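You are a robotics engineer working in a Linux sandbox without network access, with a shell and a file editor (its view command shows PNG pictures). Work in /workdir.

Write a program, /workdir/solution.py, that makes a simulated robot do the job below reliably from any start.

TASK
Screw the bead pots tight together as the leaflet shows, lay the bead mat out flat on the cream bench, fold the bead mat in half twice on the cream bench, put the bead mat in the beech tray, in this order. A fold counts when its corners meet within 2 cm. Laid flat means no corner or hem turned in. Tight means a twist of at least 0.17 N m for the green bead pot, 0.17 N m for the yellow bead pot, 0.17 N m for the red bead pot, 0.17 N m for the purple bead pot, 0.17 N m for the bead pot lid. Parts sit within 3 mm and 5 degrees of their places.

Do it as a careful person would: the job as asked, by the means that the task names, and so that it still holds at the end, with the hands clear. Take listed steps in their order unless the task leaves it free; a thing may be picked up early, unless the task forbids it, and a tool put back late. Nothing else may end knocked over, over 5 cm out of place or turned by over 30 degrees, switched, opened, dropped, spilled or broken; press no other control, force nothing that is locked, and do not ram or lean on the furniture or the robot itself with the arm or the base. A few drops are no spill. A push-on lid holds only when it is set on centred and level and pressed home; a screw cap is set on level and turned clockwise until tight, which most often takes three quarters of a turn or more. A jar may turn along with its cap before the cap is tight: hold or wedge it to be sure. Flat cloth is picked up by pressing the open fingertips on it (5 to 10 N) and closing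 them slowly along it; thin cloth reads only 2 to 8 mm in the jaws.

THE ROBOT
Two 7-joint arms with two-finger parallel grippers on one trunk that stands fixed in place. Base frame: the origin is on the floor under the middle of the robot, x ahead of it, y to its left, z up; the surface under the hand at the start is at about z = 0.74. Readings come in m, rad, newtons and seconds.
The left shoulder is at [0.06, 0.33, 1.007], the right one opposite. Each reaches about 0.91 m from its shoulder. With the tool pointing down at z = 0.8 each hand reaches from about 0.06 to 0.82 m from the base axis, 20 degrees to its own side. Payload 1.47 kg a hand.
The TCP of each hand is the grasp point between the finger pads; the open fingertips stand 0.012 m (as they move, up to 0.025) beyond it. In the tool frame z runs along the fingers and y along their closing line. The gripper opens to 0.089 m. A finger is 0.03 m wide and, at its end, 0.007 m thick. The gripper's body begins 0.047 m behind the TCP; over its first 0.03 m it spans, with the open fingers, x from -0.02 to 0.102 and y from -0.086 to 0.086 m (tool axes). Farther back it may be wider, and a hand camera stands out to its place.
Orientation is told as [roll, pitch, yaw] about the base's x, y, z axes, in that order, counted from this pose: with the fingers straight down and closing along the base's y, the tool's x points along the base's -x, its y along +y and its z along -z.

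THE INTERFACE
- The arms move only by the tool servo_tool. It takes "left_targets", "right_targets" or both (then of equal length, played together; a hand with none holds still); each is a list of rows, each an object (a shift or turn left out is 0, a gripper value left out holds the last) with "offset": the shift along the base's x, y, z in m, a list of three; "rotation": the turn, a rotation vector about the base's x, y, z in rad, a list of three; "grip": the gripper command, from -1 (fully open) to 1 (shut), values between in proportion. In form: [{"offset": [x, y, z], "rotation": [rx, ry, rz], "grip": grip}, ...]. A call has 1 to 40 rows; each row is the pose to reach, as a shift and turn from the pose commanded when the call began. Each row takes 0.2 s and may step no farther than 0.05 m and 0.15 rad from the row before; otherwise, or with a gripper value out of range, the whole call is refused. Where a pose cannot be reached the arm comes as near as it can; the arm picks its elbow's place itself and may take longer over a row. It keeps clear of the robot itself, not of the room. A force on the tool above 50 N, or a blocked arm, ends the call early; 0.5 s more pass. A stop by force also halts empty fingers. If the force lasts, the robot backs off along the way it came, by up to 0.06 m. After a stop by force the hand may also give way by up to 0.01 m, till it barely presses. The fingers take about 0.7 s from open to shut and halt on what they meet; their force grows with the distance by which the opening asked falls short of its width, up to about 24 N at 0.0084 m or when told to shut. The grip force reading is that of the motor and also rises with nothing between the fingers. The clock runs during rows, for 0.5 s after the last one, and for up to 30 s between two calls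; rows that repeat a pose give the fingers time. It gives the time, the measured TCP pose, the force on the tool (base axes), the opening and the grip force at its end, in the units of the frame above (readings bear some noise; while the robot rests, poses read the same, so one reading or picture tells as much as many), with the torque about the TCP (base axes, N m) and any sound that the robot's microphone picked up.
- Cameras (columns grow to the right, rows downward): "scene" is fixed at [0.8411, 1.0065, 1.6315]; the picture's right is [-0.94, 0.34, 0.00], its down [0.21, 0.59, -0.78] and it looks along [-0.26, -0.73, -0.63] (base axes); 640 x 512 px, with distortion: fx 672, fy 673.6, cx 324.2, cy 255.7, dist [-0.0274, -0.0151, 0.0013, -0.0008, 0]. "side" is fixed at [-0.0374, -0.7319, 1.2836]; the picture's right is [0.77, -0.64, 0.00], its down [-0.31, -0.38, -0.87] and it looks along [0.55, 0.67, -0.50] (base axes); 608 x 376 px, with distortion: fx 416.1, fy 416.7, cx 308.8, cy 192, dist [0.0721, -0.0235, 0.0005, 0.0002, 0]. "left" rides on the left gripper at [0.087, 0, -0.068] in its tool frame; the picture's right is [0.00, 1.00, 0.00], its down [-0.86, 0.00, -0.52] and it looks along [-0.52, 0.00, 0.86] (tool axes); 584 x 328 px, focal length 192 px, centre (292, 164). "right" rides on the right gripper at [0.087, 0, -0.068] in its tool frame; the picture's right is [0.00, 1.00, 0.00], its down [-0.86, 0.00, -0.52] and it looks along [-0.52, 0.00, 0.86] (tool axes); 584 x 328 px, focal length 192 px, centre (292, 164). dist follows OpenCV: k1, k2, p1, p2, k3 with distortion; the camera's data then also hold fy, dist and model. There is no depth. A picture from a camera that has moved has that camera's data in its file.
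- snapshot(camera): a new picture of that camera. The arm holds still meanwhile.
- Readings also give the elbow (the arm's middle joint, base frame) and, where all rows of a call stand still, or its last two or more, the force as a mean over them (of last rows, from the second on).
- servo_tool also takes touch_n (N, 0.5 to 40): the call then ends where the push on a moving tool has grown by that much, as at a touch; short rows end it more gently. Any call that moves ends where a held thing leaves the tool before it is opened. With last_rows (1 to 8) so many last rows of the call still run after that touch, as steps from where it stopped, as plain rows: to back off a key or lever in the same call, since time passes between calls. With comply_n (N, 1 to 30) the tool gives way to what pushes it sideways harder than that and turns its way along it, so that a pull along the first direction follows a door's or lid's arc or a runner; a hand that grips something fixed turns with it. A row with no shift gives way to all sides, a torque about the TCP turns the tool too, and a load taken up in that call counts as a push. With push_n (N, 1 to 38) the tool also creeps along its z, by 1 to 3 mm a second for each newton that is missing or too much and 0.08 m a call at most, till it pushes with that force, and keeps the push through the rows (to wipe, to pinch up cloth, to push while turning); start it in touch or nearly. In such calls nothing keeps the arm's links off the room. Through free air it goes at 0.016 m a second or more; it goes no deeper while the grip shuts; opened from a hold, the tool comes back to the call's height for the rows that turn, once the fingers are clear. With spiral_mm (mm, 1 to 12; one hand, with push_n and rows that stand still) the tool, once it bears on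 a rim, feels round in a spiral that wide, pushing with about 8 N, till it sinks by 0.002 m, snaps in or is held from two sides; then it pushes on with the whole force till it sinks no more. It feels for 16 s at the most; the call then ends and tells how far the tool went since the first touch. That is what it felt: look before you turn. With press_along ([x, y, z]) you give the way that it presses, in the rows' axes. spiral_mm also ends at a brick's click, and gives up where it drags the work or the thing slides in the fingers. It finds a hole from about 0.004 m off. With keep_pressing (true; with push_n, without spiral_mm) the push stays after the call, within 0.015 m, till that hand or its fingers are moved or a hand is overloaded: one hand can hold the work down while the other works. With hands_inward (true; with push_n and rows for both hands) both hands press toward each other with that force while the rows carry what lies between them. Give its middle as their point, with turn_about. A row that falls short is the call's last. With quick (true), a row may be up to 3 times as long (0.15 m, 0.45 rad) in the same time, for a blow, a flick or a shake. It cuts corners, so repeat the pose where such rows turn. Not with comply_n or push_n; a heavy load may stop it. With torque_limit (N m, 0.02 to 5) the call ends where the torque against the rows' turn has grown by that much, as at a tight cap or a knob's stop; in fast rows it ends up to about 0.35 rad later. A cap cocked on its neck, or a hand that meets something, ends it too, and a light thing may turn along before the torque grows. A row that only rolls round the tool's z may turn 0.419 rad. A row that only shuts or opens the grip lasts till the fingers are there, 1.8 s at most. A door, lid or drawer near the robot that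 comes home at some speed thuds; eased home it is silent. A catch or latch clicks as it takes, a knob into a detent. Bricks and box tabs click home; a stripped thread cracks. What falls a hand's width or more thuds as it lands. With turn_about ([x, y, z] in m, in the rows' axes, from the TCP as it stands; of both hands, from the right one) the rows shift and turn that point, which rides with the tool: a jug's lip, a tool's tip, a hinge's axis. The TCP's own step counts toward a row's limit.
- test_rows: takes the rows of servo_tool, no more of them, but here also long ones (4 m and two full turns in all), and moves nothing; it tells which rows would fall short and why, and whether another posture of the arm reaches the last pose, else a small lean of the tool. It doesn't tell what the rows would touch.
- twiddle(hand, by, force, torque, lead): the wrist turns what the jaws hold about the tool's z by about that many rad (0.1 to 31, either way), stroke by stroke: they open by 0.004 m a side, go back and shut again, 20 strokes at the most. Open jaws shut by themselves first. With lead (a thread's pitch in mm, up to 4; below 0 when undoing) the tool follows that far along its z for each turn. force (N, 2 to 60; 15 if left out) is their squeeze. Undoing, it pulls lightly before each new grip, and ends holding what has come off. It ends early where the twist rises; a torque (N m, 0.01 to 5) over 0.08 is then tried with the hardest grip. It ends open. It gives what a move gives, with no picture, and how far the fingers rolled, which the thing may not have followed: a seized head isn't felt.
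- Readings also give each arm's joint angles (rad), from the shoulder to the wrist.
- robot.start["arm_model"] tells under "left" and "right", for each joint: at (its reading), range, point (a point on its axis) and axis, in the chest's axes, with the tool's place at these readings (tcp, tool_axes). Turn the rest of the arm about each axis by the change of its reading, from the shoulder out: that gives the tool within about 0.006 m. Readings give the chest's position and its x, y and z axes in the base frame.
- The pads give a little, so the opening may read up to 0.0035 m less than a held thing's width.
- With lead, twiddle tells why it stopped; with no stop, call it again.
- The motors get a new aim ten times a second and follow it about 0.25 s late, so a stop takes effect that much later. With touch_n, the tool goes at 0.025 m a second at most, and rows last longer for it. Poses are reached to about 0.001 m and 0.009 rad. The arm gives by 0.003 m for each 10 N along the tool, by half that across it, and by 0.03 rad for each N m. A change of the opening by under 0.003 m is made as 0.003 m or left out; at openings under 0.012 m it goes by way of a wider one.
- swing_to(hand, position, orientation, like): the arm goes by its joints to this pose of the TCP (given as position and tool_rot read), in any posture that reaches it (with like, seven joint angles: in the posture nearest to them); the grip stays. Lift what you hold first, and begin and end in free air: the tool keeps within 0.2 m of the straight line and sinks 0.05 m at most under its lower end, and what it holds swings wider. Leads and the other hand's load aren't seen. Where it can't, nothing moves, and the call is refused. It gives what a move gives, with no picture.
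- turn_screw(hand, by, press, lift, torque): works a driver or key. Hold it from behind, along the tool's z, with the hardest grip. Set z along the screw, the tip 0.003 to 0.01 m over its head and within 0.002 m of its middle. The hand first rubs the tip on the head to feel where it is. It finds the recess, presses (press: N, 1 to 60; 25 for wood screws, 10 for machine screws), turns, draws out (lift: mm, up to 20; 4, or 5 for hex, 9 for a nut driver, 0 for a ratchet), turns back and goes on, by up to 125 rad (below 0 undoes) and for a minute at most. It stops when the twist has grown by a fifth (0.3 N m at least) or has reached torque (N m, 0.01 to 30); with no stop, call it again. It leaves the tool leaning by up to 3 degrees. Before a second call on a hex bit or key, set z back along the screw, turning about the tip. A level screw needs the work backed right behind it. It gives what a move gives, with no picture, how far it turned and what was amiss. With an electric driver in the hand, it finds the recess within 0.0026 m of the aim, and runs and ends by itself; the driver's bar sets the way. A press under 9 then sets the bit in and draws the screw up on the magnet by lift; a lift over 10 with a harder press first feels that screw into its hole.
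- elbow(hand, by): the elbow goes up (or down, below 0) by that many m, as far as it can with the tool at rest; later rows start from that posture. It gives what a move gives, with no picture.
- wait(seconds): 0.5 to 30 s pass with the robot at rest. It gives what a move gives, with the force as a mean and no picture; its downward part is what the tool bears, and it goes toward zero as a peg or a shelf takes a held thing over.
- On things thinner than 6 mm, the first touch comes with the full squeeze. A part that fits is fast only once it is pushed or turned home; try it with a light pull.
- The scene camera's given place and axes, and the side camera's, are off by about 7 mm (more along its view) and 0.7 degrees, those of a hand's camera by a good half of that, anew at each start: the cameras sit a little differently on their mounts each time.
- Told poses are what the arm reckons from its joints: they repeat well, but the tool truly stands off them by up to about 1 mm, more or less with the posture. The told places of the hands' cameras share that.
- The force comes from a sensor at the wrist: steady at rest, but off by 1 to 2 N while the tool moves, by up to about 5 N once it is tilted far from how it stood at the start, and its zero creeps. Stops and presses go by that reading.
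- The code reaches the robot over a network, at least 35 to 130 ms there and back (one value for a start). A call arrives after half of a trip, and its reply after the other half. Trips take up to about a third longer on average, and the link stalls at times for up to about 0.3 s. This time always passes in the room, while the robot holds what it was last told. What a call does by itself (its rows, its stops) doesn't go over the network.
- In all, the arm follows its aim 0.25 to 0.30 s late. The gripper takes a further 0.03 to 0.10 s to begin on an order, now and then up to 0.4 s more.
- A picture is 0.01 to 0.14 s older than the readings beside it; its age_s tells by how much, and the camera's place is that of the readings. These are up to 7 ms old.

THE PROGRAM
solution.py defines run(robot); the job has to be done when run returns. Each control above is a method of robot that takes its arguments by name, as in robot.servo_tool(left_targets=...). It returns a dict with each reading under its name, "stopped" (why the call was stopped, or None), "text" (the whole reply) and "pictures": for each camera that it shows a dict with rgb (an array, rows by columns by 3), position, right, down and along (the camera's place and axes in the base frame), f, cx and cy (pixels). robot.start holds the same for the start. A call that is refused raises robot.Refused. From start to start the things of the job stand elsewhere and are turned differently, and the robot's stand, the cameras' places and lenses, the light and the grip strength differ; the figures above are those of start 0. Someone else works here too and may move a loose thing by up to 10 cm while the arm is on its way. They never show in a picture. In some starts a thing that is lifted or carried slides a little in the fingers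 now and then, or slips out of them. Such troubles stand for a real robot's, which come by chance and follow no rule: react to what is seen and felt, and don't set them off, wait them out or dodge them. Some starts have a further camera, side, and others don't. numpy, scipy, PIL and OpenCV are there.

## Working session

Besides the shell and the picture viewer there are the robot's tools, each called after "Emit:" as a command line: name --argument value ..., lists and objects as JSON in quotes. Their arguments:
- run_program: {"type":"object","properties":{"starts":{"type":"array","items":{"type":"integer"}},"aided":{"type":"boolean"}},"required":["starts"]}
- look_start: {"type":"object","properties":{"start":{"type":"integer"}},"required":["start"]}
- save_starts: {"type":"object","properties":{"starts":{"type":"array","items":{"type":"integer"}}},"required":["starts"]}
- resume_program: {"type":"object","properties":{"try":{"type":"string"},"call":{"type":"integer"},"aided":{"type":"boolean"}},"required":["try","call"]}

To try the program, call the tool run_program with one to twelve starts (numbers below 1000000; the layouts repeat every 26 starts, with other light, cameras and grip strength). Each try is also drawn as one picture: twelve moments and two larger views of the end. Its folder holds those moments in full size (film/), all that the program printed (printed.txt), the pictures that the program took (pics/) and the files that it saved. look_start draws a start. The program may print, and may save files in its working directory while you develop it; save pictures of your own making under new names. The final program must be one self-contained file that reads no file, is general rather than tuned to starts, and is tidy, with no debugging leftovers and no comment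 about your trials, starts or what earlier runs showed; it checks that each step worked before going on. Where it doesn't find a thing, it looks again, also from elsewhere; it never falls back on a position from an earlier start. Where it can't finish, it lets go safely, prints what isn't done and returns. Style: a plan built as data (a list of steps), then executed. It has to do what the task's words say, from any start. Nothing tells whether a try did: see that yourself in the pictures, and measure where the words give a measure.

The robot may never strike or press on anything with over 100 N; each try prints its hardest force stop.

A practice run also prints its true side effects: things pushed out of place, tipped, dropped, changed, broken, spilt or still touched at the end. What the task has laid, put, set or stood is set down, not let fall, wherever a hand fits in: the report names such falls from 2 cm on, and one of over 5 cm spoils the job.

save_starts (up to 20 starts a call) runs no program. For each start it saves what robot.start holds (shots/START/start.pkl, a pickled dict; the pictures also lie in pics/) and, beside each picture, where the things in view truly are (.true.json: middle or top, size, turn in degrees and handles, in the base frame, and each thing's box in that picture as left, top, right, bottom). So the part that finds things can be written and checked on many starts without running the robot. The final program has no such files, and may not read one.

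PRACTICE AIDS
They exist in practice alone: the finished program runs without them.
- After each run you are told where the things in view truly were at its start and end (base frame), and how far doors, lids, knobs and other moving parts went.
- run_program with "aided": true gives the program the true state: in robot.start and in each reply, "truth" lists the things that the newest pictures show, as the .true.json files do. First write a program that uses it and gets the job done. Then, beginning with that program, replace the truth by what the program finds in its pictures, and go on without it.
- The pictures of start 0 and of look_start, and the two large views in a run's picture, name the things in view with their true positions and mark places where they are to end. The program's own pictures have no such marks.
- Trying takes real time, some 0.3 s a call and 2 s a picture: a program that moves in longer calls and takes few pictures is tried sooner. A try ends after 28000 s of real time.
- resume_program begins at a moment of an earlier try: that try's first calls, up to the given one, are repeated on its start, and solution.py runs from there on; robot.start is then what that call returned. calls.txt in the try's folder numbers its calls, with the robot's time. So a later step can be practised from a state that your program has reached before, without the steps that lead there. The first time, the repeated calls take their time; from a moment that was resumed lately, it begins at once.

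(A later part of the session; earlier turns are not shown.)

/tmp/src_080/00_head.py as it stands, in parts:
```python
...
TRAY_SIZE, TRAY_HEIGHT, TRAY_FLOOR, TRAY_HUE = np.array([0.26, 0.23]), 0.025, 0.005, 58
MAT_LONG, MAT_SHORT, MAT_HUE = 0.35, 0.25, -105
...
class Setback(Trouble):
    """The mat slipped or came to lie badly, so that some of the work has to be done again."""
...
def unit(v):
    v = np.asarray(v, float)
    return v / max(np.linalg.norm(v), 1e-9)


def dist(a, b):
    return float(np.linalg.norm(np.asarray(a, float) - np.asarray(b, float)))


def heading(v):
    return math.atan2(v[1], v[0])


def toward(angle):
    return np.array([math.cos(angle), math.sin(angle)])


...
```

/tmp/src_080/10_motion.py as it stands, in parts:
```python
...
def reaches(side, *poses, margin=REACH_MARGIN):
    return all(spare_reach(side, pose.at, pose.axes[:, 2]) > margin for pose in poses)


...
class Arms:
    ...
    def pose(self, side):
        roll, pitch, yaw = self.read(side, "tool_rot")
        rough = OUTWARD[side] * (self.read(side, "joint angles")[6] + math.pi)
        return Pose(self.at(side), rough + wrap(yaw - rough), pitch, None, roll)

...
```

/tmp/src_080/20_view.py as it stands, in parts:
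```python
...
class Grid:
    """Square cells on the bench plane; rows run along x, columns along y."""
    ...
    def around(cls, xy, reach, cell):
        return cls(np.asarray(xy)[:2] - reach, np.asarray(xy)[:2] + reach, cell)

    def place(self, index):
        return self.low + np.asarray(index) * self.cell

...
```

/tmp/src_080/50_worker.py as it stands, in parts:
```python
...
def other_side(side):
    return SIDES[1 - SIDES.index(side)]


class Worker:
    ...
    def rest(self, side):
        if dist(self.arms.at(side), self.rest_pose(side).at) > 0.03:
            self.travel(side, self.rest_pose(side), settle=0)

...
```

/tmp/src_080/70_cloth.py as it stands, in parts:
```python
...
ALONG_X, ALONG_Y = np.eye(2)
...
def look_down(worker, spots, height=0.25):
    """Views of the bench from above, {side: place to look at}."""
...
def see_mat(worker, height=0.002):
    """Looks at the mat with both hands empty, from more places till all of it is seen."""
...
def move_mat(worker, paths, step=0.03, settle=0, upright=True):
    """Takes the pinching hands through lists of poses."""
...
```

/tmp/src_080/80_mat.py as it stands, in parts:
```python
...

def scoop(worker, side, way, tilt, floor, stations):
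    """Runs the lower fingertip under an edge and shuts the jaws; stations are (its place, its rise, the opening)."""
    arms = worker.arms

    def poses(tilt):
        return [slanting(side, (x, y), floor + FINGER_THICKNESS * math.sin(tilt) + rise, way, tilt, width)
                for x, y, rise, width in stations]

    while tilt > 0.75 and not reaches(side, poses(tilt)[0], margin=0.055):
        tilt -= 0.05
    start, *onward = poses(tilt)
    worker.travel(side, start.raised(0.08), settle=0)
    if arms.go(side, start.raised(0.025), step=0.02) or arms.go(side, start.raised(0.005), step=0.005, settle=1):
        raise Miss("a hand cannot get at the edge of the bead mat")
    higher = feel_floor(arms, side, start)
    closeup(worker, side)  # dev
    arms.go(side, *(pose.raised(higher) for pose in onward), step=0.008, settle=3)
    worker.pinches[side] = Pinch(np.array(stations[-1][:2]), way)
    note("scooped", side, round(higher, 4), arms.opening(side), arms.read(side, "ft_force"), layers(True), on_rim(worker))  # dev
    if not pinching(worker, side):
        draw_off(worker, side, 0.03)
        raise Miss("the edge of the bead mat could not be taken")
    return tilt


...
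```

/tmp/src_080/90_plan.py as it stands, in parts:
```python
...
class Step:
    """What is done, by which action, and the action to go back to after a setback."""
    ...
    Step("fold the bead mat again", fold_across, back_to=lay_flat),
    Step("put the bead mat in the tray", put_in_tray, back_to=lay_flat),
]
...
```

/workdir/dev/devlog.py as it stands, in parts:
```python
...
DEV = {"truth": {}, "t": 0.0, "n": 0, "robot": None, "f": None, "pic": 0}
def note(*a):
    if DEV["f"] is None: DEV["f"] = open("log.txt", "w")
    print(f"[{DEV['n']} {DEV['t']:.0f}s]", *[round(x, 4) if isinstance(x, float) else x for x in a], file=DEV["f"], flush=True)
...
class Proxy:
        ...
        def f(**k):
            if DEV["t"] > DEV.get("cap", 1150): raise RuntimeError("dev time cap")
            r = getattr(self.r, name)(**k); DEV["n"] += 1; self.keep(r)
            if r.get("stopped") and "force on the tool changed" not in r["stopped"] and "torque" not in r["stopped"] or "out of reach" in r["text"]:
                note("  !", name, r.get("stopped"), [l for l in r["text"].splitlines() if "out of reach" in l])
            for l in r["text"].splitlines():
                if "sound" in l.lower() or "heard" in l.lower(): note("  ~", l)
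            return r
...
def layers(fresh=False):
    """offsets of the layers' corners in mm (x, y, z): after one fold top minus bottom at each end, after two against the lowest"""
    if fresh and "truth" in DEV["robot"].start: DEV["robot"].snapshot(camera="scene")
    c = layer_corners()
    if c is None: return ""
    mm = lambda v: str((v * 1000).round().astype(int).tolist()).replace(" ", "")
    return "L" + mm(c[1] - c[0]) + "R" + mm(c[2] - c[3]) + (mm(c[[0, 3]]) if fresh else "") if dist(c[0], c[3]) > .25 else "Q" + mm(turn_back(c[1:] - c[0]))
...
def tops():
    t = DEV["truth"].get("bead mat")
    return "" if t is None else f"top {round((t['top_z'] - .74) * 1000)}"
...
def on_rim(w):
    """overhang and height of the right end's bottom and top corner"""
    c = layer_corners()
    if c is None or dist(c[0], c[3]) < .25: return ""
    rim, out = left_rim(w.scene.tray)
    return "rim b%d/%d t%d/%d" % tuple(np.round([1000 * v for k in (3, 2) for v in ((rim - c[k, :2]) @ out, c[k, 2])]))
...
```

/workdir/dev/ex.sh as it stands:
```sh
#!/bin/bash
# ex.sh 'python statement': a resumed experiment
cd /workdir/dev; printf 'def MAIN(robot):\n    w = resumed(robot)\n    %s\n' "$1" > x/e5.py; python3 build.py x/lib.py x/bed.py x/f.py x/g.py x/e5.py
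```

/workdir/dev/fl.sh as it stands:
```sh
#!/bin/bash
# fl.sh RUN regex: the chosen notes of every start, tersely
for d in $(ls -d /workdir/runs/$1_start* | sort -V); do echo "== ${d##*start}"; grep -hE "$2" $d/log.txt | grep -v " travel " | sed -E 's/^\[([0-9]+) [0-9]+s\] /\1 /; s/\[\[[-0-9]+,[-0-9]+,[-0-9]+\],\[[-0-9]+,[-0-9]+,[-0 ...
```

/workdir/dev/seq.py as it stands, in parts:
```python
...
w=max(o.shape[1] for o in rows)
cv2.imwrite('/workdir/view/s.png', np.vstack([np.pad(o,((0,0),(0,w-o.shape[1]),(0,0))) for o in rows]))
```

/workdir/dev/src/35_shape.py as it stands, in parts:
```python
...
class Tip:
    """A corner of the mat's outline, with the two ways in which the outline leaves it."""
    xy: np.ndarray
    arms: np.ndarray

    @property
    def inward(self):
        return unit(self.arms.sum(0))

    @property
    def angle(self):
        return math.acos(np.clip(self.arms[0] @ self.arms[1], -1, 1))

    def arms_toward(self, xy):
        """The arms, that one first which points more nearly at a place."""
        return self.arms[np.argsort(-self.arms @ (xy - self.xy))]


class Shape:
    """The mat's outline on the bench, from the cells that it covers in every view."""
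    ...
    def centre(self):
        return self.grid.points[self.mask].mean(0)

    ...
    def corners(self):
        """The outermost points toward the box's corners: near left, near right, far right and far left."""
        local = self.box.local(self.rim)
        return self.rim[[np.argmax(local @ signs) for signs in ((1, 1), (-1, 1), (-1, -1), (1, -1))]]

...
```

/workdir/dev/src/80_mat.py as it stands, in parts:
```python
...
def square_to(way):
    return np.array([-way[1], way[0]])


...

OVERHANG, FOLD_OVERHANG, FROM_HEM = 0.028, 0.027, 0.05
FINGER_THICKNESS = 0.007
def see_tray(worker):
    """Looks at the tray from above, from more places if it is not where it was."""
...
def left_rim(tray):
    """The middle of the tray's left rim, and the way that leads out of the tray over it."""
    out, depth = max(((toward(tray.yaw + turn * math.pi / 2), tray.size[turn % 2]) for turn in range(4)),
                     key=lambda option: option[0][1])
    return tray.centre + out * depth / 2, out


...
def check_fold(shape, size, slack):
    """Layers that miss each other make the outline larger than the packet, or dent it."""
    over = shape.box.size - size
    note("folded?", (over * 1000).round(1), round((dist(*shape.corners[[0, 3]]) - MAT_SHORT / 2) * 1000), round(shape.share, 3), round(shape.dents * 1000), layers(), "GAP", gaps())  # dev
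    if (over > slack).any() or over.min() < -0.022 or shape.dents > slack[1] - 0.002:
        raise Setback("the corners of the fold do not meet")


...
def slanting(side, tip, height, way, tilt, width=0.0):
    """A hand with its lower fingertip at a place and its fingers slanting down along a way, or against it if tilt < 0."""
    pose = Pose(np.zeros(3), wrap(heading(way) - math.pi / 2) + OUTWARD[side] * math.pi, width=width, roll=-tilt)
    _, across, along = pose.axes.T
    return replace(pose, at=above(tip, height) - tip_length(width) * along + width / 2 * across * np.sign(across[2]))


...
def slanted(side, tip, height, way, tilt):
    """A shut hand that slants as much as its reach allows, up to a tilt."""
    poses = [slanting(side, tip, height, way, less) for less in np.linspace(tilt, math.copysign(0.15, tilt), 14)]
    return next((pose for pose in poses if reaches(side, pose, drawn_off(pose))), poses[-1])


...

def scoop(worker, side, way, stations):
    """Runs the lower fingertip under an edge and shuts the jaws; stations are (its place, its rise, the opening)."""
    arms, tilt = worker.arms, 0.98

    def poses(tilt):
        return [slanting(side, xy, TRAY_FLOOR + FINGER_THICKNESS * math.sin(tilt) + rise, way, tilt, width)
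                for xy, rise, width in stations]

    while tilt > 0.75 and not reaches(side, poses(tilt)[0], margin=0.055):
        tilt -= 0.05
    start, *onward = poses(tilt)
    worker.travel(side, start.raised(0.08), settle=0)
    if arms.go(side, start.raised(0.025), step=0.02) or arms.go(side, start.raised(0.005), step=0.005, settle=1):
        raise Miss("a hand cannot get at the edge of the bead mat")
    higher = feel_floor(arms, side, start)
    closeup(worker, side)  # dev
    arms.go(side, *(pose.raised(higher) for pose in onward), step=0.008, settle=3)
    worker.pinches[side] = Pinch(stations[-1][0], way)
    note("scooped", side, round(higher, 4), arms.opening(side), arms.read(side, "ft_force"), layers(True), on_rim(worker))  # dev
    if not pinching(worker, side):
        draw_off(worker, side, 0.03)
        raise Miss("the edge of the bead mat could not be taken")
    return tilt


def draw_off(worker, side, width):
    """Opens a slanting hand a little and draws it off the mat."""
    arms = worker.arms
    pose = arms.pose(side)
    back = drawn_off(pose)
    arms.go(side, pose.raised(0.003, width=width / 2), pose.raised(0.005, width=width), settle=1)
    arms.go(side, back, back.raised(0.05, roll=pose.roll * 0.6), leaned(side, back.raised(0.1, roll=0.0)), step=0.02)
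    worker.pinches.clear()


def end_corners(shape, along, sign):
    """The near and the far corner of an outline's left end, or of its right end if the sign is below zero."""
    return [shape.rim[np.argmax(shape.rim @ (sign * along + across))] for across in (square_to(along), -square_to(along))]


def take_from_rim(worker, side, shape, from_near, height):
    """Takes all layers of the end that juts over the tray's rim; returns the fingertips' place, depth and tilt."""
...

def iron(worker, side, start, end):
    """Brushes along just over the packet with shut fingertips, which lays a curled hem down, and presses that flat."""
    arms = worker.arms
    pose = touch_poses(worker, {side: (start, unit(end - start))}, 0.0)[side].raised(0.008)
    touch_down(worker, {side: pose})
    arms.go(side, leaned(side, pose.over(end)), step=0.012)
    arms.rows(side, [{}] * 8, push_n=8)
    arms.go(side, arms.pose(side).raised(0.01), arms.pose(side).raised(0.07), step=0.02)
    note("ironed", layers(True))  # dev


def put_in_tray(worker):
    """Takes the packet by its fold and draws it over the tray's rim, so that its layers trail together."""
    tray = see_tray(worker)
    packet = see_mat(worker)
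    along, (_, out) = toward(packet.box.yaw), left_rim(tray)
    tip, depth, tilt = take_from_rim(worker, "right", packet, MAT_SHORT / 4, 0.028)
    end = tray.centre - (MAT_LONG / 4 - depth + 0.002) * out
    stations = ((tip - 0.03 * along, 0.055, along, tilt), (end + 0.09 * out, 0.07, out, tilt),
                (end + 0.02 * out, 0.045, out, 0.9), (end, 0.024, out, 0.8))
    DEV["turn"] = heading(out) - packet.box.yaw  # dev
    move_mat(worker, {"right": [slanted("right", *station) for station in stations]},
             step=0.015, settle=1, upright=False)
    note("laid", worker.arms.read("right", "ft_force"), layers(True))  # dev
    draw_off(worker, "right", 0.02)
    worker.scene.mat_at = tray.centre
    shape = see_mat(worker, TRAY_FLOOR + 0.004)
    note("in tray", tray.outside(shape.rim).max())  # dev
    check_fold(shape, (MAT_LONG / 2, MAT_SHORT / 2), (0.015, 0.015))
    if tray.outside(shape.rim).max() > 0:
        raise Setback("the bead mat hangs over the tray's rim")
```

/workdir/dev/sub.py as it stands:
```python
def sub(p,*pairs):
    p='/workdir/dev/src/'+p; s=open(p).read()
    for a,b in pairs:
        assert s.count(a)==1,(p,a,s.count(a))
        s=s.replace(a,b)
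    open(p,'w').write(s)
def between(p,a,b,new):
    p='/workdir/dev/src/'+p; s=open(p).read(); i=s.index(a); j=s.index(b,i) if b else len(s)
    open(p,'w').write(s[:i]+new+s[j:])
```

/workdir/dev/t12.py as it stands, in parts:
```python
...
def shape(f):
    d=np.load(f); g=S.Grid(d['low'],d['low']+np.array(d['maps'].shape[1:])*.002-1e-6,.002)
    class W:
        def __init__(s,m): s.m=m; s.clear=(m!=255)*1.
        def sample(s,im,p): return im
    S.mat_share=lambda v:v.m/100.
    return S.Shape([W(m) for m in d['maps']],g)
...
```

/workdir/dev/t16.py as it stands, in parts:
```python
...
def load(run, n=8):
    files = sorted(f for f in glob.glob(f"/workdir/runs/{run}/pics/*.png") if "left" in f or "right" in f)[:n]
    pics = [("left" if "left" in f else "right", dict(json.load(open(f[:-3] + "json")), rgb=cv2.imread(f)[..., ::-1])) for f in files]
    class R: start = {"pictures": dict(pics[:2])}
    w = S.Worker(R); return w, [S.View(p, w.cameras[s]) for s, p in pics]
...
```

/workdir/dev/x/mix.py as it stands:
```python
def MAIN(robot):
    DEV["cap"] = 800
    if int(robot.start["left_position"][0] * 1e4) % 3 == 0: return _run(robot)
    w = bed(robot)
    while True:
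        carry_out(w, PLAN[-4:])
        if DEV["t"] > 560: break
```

Emit:
resume_program --try "080_start11" --call 134 --aided true

```text
start 11: the program ran to its end; ended at 408 s after 83 calls; force stops 0; side effects: none; picture: runs/082_start11/film.png
truly, at the start (base frame, m): blue bead pot middle [0.634, -0.041, 0.756], turned 82.0 degrees; green bead pot middle [0.413, -0.046, 0.756], turned -60.0 degrees; yellow bead pot middle [0.555, 0.132, 0.756], turned -67.0 degrees; red bead pot middle [0.584, 0.042, 0.756], turned 88.0 degrees; purple bead pot middle [0.526, -0.113, 0.756], turned 71.0 degrees; bead pot lid middle [0.619, 0.237, 0.747], turned -8.0 degrees; bead mat middle [0.47, 0.307, 0.758], its own corners [[0.419, 0.42, 0.754], [0.502, 0.33, 0.75], [0.48, 0.265, 0.771], [0.494, 0.382, 0.741]], 26% lying open; cream bench top [0.587, -0.04, 0.74], turned -90.0 degrees; beech tray top [0.48, -0.381, 0.745], turned -86.0 degrees; beech tray middle [0.48, -0.381, 0.752], turned -86.0 degrees; bead pot leaflet middle [0.781, -0.04, 0.873], turned -90.0 degrees
truly, at the end (base frame, m): blue bead pot middle [0.533, -0.63, 0.756], turned 10.0 degrees; green bead pot middle [0.658, -0.626, 0.756], turned -45.0 degrees; yellow bead pot middle [0.694, 0.525, 0.756], turned -43.0 degrees; red bead pot middle [0.633, 0.526, 0.756], turned 93.0 degrees; purple bead pot middle [0.597, -0.626, 0.756], turned 70.0 degrees; bead mat middle [0.467, -0.211, 0.746], its own corners [[0.405, -0.132, 0.743], [0.407, -0.127, 0.743], [0.416, -0.123, 0.759], [0.405, -0.136, 0.742]], 25% lying open; cream bench top [0.587, -0.04, 0.74], turned -90.0 degrees; beech tray top [0.483, -0.406, 0.745], turned -85.0 degrees; beech tray middle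 [0.483, -0.406, 0.752], turned -85.0 degrees; bead pot leaflet middle [0.781, -0.04, 0.873], turned -90.0 degrees
<run_path>.Setback: the bead mat does not jut over the tray's rim
```

```bash
cd /workdir/dev; ./fl.sh 082 'ACT|flat\?|lopsided|folded\?|scooped|SETBACK|drawn|turned|off |ironed|overshoot|end depth|laid \[|in tray|floor' 170; cat > crop.py <<'EOF'
import cv2, numpy as np, os, json, sys
# crop.py RUN_startN x,y first kinds...: the last pictures, cropped about a place
d=f'/workdir/runs/{sys.argv[1]}/pics/'; at=[*map(float,sys.argv[2].split(',')),0.76]
L=[f for f in sorted(os.listdir(d)) if f.endswith('png') and int(f[:3])>=int(sys.argv[3]) and any(k in f for k in sys.argv[4:])][:12]
def crop(n):
    size=(200,140) if 'scene' in n else (300,210)
    p=json.load(open(d+n[:-3]+'json')); im=cv2.imread(d+n); q=np.array(at)-p['position']
    u=p['cx']+p['f']*(q@p['right'])/(q@p['along']); v=p['cy']+p['f']*(q@p['down'])/(q@p['along'])
    return cv2.putText(cv2.resize(cv2.getRectSubPix(im,size,(float(np.clip(u,size[0]/2,im.shape[1]-size[0]/2)),float(np.clip(v,size[1]/2,im.shape[0]-size[1]/2)))),(300,210),interpolation=cv2.INTER_CUBIC),n[:9],(3,14),0,.5,(0,0,255),1)
ims=[crop(n) for n in L]
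while len(ims)%4: ims.append(ims[0]*0)
cv2.imwrite('/workdir/view/s.png', np.vstack([np.hstack(ims[i:i+4]) for i in range(0,len(ims),4)]))
EOF
rm -f /workdir/view/s.png; python3 crop.py 082_start11 0.45,-0.24 212 scene right
```

```text
== 11
20 lopsided [1. 1.] [0,-2]
23 drawn L[-1,3,1]R[-6,3,14] rim b29/14 t25/28
29 folded? [ 0.1 13.5] -7 0.504 9 L[-1,3,1]R[-6,3,16] GAP 17
32 end depth 0.0128 rim b24/16 t20/32
37 floor 0.001 1
41 scooped right 0.0029 0.0028 [-0.5 0.5 3.6] L[-1,3,1]R[-7,8,2] rim b22/33 t13/35
46 drawn in 0.0198 0.1667 L[0,3,1]R[-8,9,1] left [[405,-111,2],[405,-108,3]]
51 drawn in -0.0062 0.1865 L[0,3,1]R[-8,10,1] left [[405,-137,2],[405,-134,3]]
54 turned 0.8 0.0233 Q[[0,3,1],[4,-23,16],[13,-27,34]]
58 off Q[[0,4,1],[2,9,1],[12,12,19]] top 33
66 ironed Q[[0,4,1],[2,9,1],[11,13,17]]
70 overshoot [15. 9.] top 33
70 folded? [ 5. 17.] -7 0.263 8 Q[[0,4,1],[2,9,1],[11,13,17]] GAP 24
81 end depth -0.0146 
```

View /workdir/view/s.png

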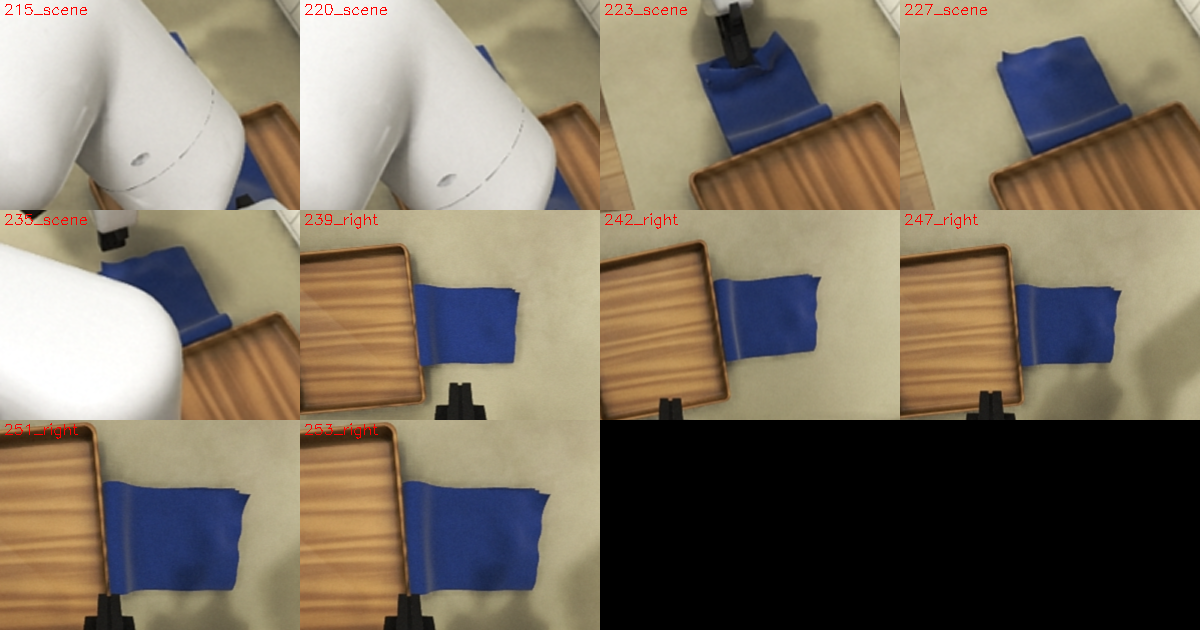

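```bash
cd /workdir/dev; cat > /tmp/e.py <<'EOF'
from sub import *
between('80_mat.py', 'def end_corners(', 'def iron(', '''def take_from_rim(worker, side, shape, from_near):
    """Takes all layers of the end that juts over the tray's rim; returns the fingertips' place, depth and tilt."""
    rim, out = left_rim(worker.scene.tray)
    along = toward(shape.box.yaw)
    views = look_down(worker, {"right": shape.corners[1] + 0.05 * ALONG_X}, 0.16)
    raised = Shape(views, Grid.around(rim, 0.16, 0.002), TRAY_HEIGHT + 0.002).rim
    near, far = (raised[np.argmax(raised @ (sign * square_to(along) - along))] for sign in (1, -1))
    edge = near + from_near * unit(far - near)
    depth = min((rim - edge) @ out / (along @ out) - 0.011, 0.02)
    note("end", "depth", depth, on_rim(worker))  # dev
    if depth < -0.002:
        raise Setback("the bead mat does not jut over the tray's rim")
    tip = edge + depth * along
    worker.rest(other_side(side))
    closing = ((0.0, 0.052), (0.006, 0.04), (0.012, 0.027), (0.015, 0.014), (0.016, 0.0))
    return tip, depth, scoop(worker, side, along, 0.98, TRAY_FLOOR,
                             [(edge - 0.015 * along, *closing[0]), *((tip, *stage) for stage in closing)])


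def fold_across(worker):
    """Turns the end that lies on the tray's rim over like a page, a little past the other end, which lifts the fold."""
    strip = see_mat(worker)
    check_fold(strip, (MAT_LONG, MAT_SHORT / 2), (0.028, 0.02))
    along, (near, _, _, far) = toward(strip.box.yaw), strip.corners
    goal = near + FROM_HEM * unit(far - near)
    side = "right" if reaches("right", slanted("right", goal - 0.02 * along, 0.02, along, -0.8)) else "left"
    tip, _, tilt = take_from_rim(worker, side, strip, FROM_HEM)
    goal = goal - (MAT_LONG - dist(tip, goal) - 0.004) * along
    last = slanted(side, goal, 0.02, along, -0.8).roll
    turn = [slanting(side, tip + (goal - tip) * (1 - math.cos(math.pi * share)) / 2,
                     0.03 - 0.011 * share + 0.115 * math.sin(math.pi * share), along,
                     tilt - (tilt + last) * share) for share in np.linspace(0.1, 1, 10)]
    move_mat(worker, {side: [worker.arms.pose(side).raised(0.012), *turn]}, step=0.02, settle=1, upright=False)
    note("turned", last, layers(True))  # dev
    draw_off(worker, side, 0.016)
    note("off", layers(True), tops())  # dev
    worker.rest("right")
    corner = near + 0.02 * unit(far - near)
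    iron(worker, "left", corner - 0.085 * along, corner)
    worker.scene.mat_at = goal - 0.07 * along
    DEV["end"] = np.array((near, far))  # dev


''')
between('80_mat.py', 'def put_in_tray(worker):', '''    note("laid", worker.arms.read''', '''def even_fold(worker):
    """Draws the packet along by its fold, so that the halves trail equally, and leaves the fold on the tray's rim."""
    rim, out = left_rim(see_tray(worker))
    packet, depth = see_mat(worker), 0.013
    along = toward(packet.box.yaw)
    note("overshoot", ((packet.corners[[0, 3]] - DEV["end"]) @ along * 1000).round(), tops())  # dev
    check_fold(packet, (MAT_LONG / 2, MAT_SHORT / 2), (0.035, 0.028))
    tip = packet.nose + depth * along
    worker.rest("left")
    tilt = scoop(worker, "right", along, 0.9, 0.0, [
        (tip - width * math.cos(0.9) * along, rise, width)
        for width, rise in zip(np.linspace(0.042, 0.0, 8), (0, 0, 0, 0, 0, 0, 0.001, 0.003))])
    move_mat(worker, {"right": [slanting("right", tip - 0.03 * along, 0.014, along, tilt)]}, 0.008, 6, upright=False)
    note("evened", layers(True), tops())  # dev
    end = tip - ((tip - rim) @ out / (along @ out) + FOLD_OVERHANG - depth) * along
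    stations = ((end + 0.07 * along, 0.03), (end + 0.04 * along, 0.055), (end + 0.005 * along, 0.055), (end, 0.031))
    move_mat(worker, {"right": [slanted("right", *station, along, tilt) for station in stations]}, 0.015, 1, upright=False)
    draw_off(worker, "right", 0.02)
    worker.scene.mat_at = end + 0.075 * along


def put_in_tray(worker):
    """Takes the packet by its fold and draws it over the tray's rim, so that its layers trail together."""
    packet = see_mat(worker)
    check_fold(packet, (MAT_LONG / 2, MAT_SHORT / 2), (0.02, 0.025))
    tray = see_tray(worker)
    along, (_, out) = toward(packet.box.yaw), left_rim(tray)
    tip, depth, tilt = take_from_rim(worker, "right", packet, MAT_SHORT / 4)
    end = tray.centre - (MAT_LONG / 4 - depth + 0.002) * out + square_to(out) * np.clip(tray.centre[0] - 0.52, 0, 0.03)
    stations = ((tip - 0.01 * along, 0.075, along, tilt), (end + 0.09 * out, 0.08, out, tilt),
                (end + 0.02 * out, 0.045, out, 0.9), (end, 0.024, out, 0.8))
    DEV["turn"] = heading(out) - packet.box.yaw  # dev
    move_mat(worker, {"right": [slanted("right", *station) for station in stations]}, 0.016, 1, upright=False)
''')
sub('80_mat.py',
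("= 0.028, 0.027, 0.05", "= 0.028, 0.031, 0.05"),
('''def scoop(worker, side, way, stations):''', '''def scoop(worker, side, way, tilt, floor, stations):'''),
("    arms, tilt = worker.arms, 0.98\n", "    arms = worker.arms\n"),
("slanting(side, xy, TRAY_FLOOR + FINGER_THICKNESS", "slanting(side, xy, floor + FINGER_THICKNESS"),
)
sub('35_shape.py', ('''    @property
    def lacks(self):''', '''    @property
    def nose(self):
        """Where the outline ends on the right, in line with the middle of the box."""
        box = self.box
        local = box.local(self.rim)
        return box.place((local[np.abs(local[:, 1]) < 0.015, 0].min(), 0.0))

    @property
    def lacks(self):'''))
sub('90_plan.py', ('''    Step("put the bead mat in''', '''    Step("even out the second fold", even_fold, back_to=lay_flat),
    Step("put the bead mat in'''))
EOF
PYTHONPATH=. python3 /tmp/e.py; sed -i 's/PLAN\[-4:\]/PLAN[-5:]/' x/mix.py; ./ex.sh 'calibrated(w,"080_start11"); fold_lengthwise(w); fold_across(w); even_fold(w); put_in_tray(w)'; python3 ck.py
```

```text
undefined set()
```

Emit:
resume_program --try "080_start11" --call 134 --aided true

```text
start 11: the program ran to its end; ended at 405 s after 76 calls; force stops 0; side effects: none; picture: runs/083_start11/film.png
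truly, at the start (base frame, m): blue bead pot middle [0.634, -0.041, 0.756], turned 82.0 degrees; green bead pot middle [0.413, -0.046, 0.756], turned -60.0 degrees; yellow bead pot middle [0.555, 0.132, 0.756], turned -67.0 degrees; red bead pot middle [0.584, 0.042, 0.756], turned 88.0 degrees; purple bead pot middle [0.526, -0.113, 0.756], turned 71.0 degrees; bead pot lid middle [0.619, 0.237, 0.747], turned -8.0 degrees; bead mat middle [0.47, 0.307, 0.758], its own corners [[0.419, 0.42, 0.754], [0.502, 0.33, 0.75], [0.48, 0.265, 0.771], [0.494, 0.382, 0.741]], 26% lying open; cream bench top [0.587, -0.04, 0.74], turned -90.0 degrees; beech tray top [0.48, -0.381, 0.745], turned -86.0 degrees; beech tray middle [0.48, -0.381, 0.752], turned -86.0 degrees; bead pot leaflet middle [0.781, -0.04, 0.873], turned -90.0 degrees
truly, at the end (base frame, m): blue bead pot middle [0.533, -0.63, 0.756], turned 10.0 degrees; green bead pot middle [0.658, -0.626, 0.756], turned -45.0 degrees; yellow bead pot middle [0.694, 0.525, 0.756], turned -43.0 degrees; red bead pot middle [0.633, 0.526, 0.756], turned 93.0 degrees; purple bead pot middle [0.597, -0.626, 0.756], turned 70.0 degrees; bead pot lid middle [0.571, 0.527, 0.747], turned -51.0 degrees; bead mat middle [0.457, -0.033, 0.744], its own corners [[0.389, 0.049, 0.743], [0.394, 0.046, 0.744], [0.398, 0.043, 0.76], [0.394, 0.047, 0.741]], 27% lying open; cream bench top [0.587, -0.04, 0.74], turned -90.0 degrees; beech tray top [0.48, -0.382, 0.745], turned -86.0 degrees; beech tray middle [0.48, -0.382, 0.752], turned -86.0 degrees; bead pot leaflet middle [0.781, -0.04, 0.873], turned -90.0 degrees
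<run_path>.Miss: the edge of the bead mat could not be taken
```

```bash
cd /workdir/dev; ./fl.sh 083 'ACT|flat\?|lopsided|folded\?|scooped|SETBACK|drawn|turned|off |ironed|overshoot|end depth|laid \[|in tray|evened| tray ' 170; f=/workdir/runs/080_start10/log.txt; grep -v "travel end" $f | awk -F'[][ ]' '$2>=160' | cut -c1-170 | head -70
```

```text
== 11
6 tray [ 0.48 -0.381] 0.07 [0.48,-0.381,0.752] -86
20 lopsided [0. 1.] [-2,-3]
23 drawn L[-5,1,1]R[-6,2,14] rim b31/14 t28/28
29 folded? [ 2.8 12.7] -1 0.515 6 L[-4,1,2]R[-6,0,16] GAP 17
32 end depth 0.014 rim b25/14 t24/30
41 scooped right 0.0033 0.0028 [-1.1 1. 4.5] L[-4,1,2]R[-6,8,2] rim b23/32 t14/34
43 turned 0.75 Q[[-4,2,2],[3,-4,13],[7,-14,33]]
46 off Q[[-4,1,2],[0,-2,3],[4,-5,20]] top 21
54 ironed Q[[-4,2,2],[0,-1,3],[4,-3,19]]
58 tray [ 0.482 -0.383] 0.07 [0.48,-0.382,0.752] -86
63 overshoot [-2. -2.] top 20
63 folded? [5.3 7.6] 1 0.266 5 Q[[-4,2,2],[0,-1,3],[4,-3,19]] GAP 20
72 scooped right 0.0027 0 [-0.6 -1.2 -0.3] Q[[-5,2,2],[0,-1,3],[4,-3,19]] 
[168 234s] seated [0.1 0.1 0.3] [0.06 0.   0.  ] 1.13 True B[526,-53,16]/0 26:179 26:320 26:120 top[0, 0]/0
[170 236s] STEP screw on the purple bead pot
[170 236s] travel left [([0.3, 0.46, 0.97], 0.9)]
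[171 241s] travel right [([0.515, -0.186, 0.831], np.float64(0.3))]
[173 244s]    fit purple bead pot 0.4586
[173 244s] hover purple bead pot right 0.31 0.0 0.074 [ 0.5149 -0.1866] ('err', [-1.1, -0.6])
[176 248s]    fit purple bead pot 0.3858
[176 248s] down [ 0.5146 -0.1867] ('err', [-1.4, -0.7]) None
[179 252s] travel right [([0.515, -0.187, 0.771], np.float64(0.3)), ([0.491, -0.159, 0.771], 0.4), ([0.491, -0.159, 0.906], 0.4), ([0.525, -0.054, 0.906], 0.4), ([0.525, 
[180 254s]   ! servo_tool stopped in row 10 (right hand): the held thing left the tool; the commanded pose is now the measured one []
[180 254s]   ~ heard: thud
[180 254s] lost purple bead pot [ 0.5071 -0.1121  0.905 ] stopped in row 10 (right hand): the held thing left the tool; the commanded pose is now the measured one
[181 255s] travel right [([0.3, -0.6, 0.97], -0.9)]
[182 259s]    elbow right [-0.1099 -0.4799  1.2   ] [-2.62   0.944  2.1    2.334 -0.78   1.459 -2.403]
[183 261s]    elbow right [-0.0639 -0.382   1.273 ] [-3.033  0.572  2.323  2.381 -0.438  1.204 -2.707]
[183 261s] travel left [([0.53, 0.21, 0.96], -0.1)]
[185 264s] search purple bead pot [ 0.555 -0.241] 0.9872
[185 264s] travel left [([0.3, 0.46, 0.97], 0.9)]
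[186 267s] travel right [([0.555, -0.241, 0.831], np.float64(0.2))]
[188 271s]    fit purple bead pot 0.3075
[188 271s] hover purple bead pot right 0.18 0.0 0.074 None None
[189 272s] travel right [([0.3, -0.6, 0.97], -0.9)]
[190 275s]    elbow right [-0.1031 -0.4641  1.2171] [-2.669  0.871  2.112  2.339 -0.728  1.412 -2.442]
[191 277s]    elbow right [-0.0579 -0.3781  1.276 ] [-3.056  0.548  2.34   2.377 -0.417  1.204 -2.717]
[191 277s] travel left [([0.53, 0.21, 0.96], -0.1)]
[193 280s] search purple bead pot [ 0.552 -0.241] 0.9876
[193 280s] travel left [([0.3, 0.46, 0.97], 0.9)]
[194 283s] travel right [([0.552, -0.241, 0.831], np.float64(0.2))]
[196 286s]    fit purple bead pot 0.3091
[196 286s] hover purple bead pot right 0.18 0.0 0.074 None None
[197 288s] travel right [([0.3, -0.6, 0.97], -0.9)]
[198 290s]    elbow right [-0.1032 -0.4629  1.218 ] [-2.67   0.866  2.108  2.335 -0.717  1.407 -2.457]
[199 292s]    elbow right [-0.0598 -0.3801  1.275 ] [-3.042  0.559  2.328  2.375 -0.426  1.206 -2.714]
[199 292s] travel left [([0.53, 0.21, 0.96], -0.1)]
[201 294s] search purple bead pot [ 0.552 -0.241] 0.9876
[201 294s] travel left [([0.3, 0.46, 0.97], 0.9)]
[202 297s] travel right [([0.552, -0.241, 0.831], np.float64(0.2))]
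[204 301s]    fit purple bead pot 0.3001
[204 301s] hover purple bead pot right 0.18 0.0 0.074 None None
[205 302s] travel right [([0.3, -0.6, 0.97], -0.9)]
[206 306s]    elbow right [-0.102  -0.4629  1.2191] [-2.67   0.859  2.11   2.335 -0.717  1.403 -2.456]
[207 307s]    elbow right [-0.0639 -0.3889  1.2709] [-2.986  0.581  2.29   2.37  -0.456  1.223 -2.686]
[207 307s] travel left [([0.53, 0.21, 0.96], -0.1)]
[209 310s] search purple bead pot [ 0.552 -0.241] 0.9878
[209 310s] travel left [([0.3, 0.46, 0.97], 0.9)]
[210 312s] travel right [([0.552, -0.241, 0.831], np.float64(0.2))]
[212 317s]    fit purple bead pot 0.3101
[212 317s] hover purple bead pot right 0.18 0.0 0.074 None None
[213 318s] travel right [([0.3, -0.6, 0.97], -0.9)]
[214 322s]    elbow right [-0.103  -0.461   1.2189] [-2.679  0.859  2.114  2.34  -0.716  1.398 -2.452]
[215 323s]    elbow right [-0.0579 -0.3769  1.2759] [-3.06   0.548  2.344  2.377 -0.412  1.201 -2.721]
[215 323s] travel left [([0.53, 0.21, 0.96], -0.1)]
[217 326s] search purple bead pot [ 0.552 -0.241] 0.9877
[217 326s] travel left [([0.3, 0.46, 0.97], 0.9)]
[218 329s] travel right [([0.552, -0.241, 0.831], np.float64(0.2))]
[220 333s]    fit purple bead pot 0.318
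[220 333s] hover purple bead pot right 0.18 0.0 0.074 None None
[221 335s] travel right [([0.3, -0.6, 0.97], -0.9)]
[222 338s]    elbow right [-0.1039 -0.466   1.2149] [-2.662  0.878  2.11   2.34  -0.735  1.412 -2.435]
[223 340s]    elbow right [-0.0601 -0.3808  1.275 ] [-3.037  0.559  2.327  2.379 -0.428  1.203 -2.705]
[223 340s] travel left [([0.53, 0.21, 0.96], -0.1)]
[225 343s] search purple bead pot [ 0.552 -0.241] 0.9892
[225 343s] travel left [([0.3, 0.46, 0.97], 0.9)]
[226 346s] travel right [([0.552, -0.241, 0.831], np.float64(0.2))]
[228 349s]    fit purple bead pot 0.3123
[228 349s] hover purple bead pot right 0.18 0.0 0.074 None None
[229 351s] travel right [([0.3, -0.6, 0.97], -0.9)]
[230 354s]    elbow right [-0.1048 -0.4669  1.2131] [-2.662  0.885  2.105  2.337 -0.731  1.415 -2.442]
[231 355s]    elbow right [-0.0599 -0.382   1.274 ] [-3.035  0.559  2.32   2.375 -0.424  1.206 -2.714]
[231 355s] travel left [([0.53, 0.21, 0.96], -0.1)]
```

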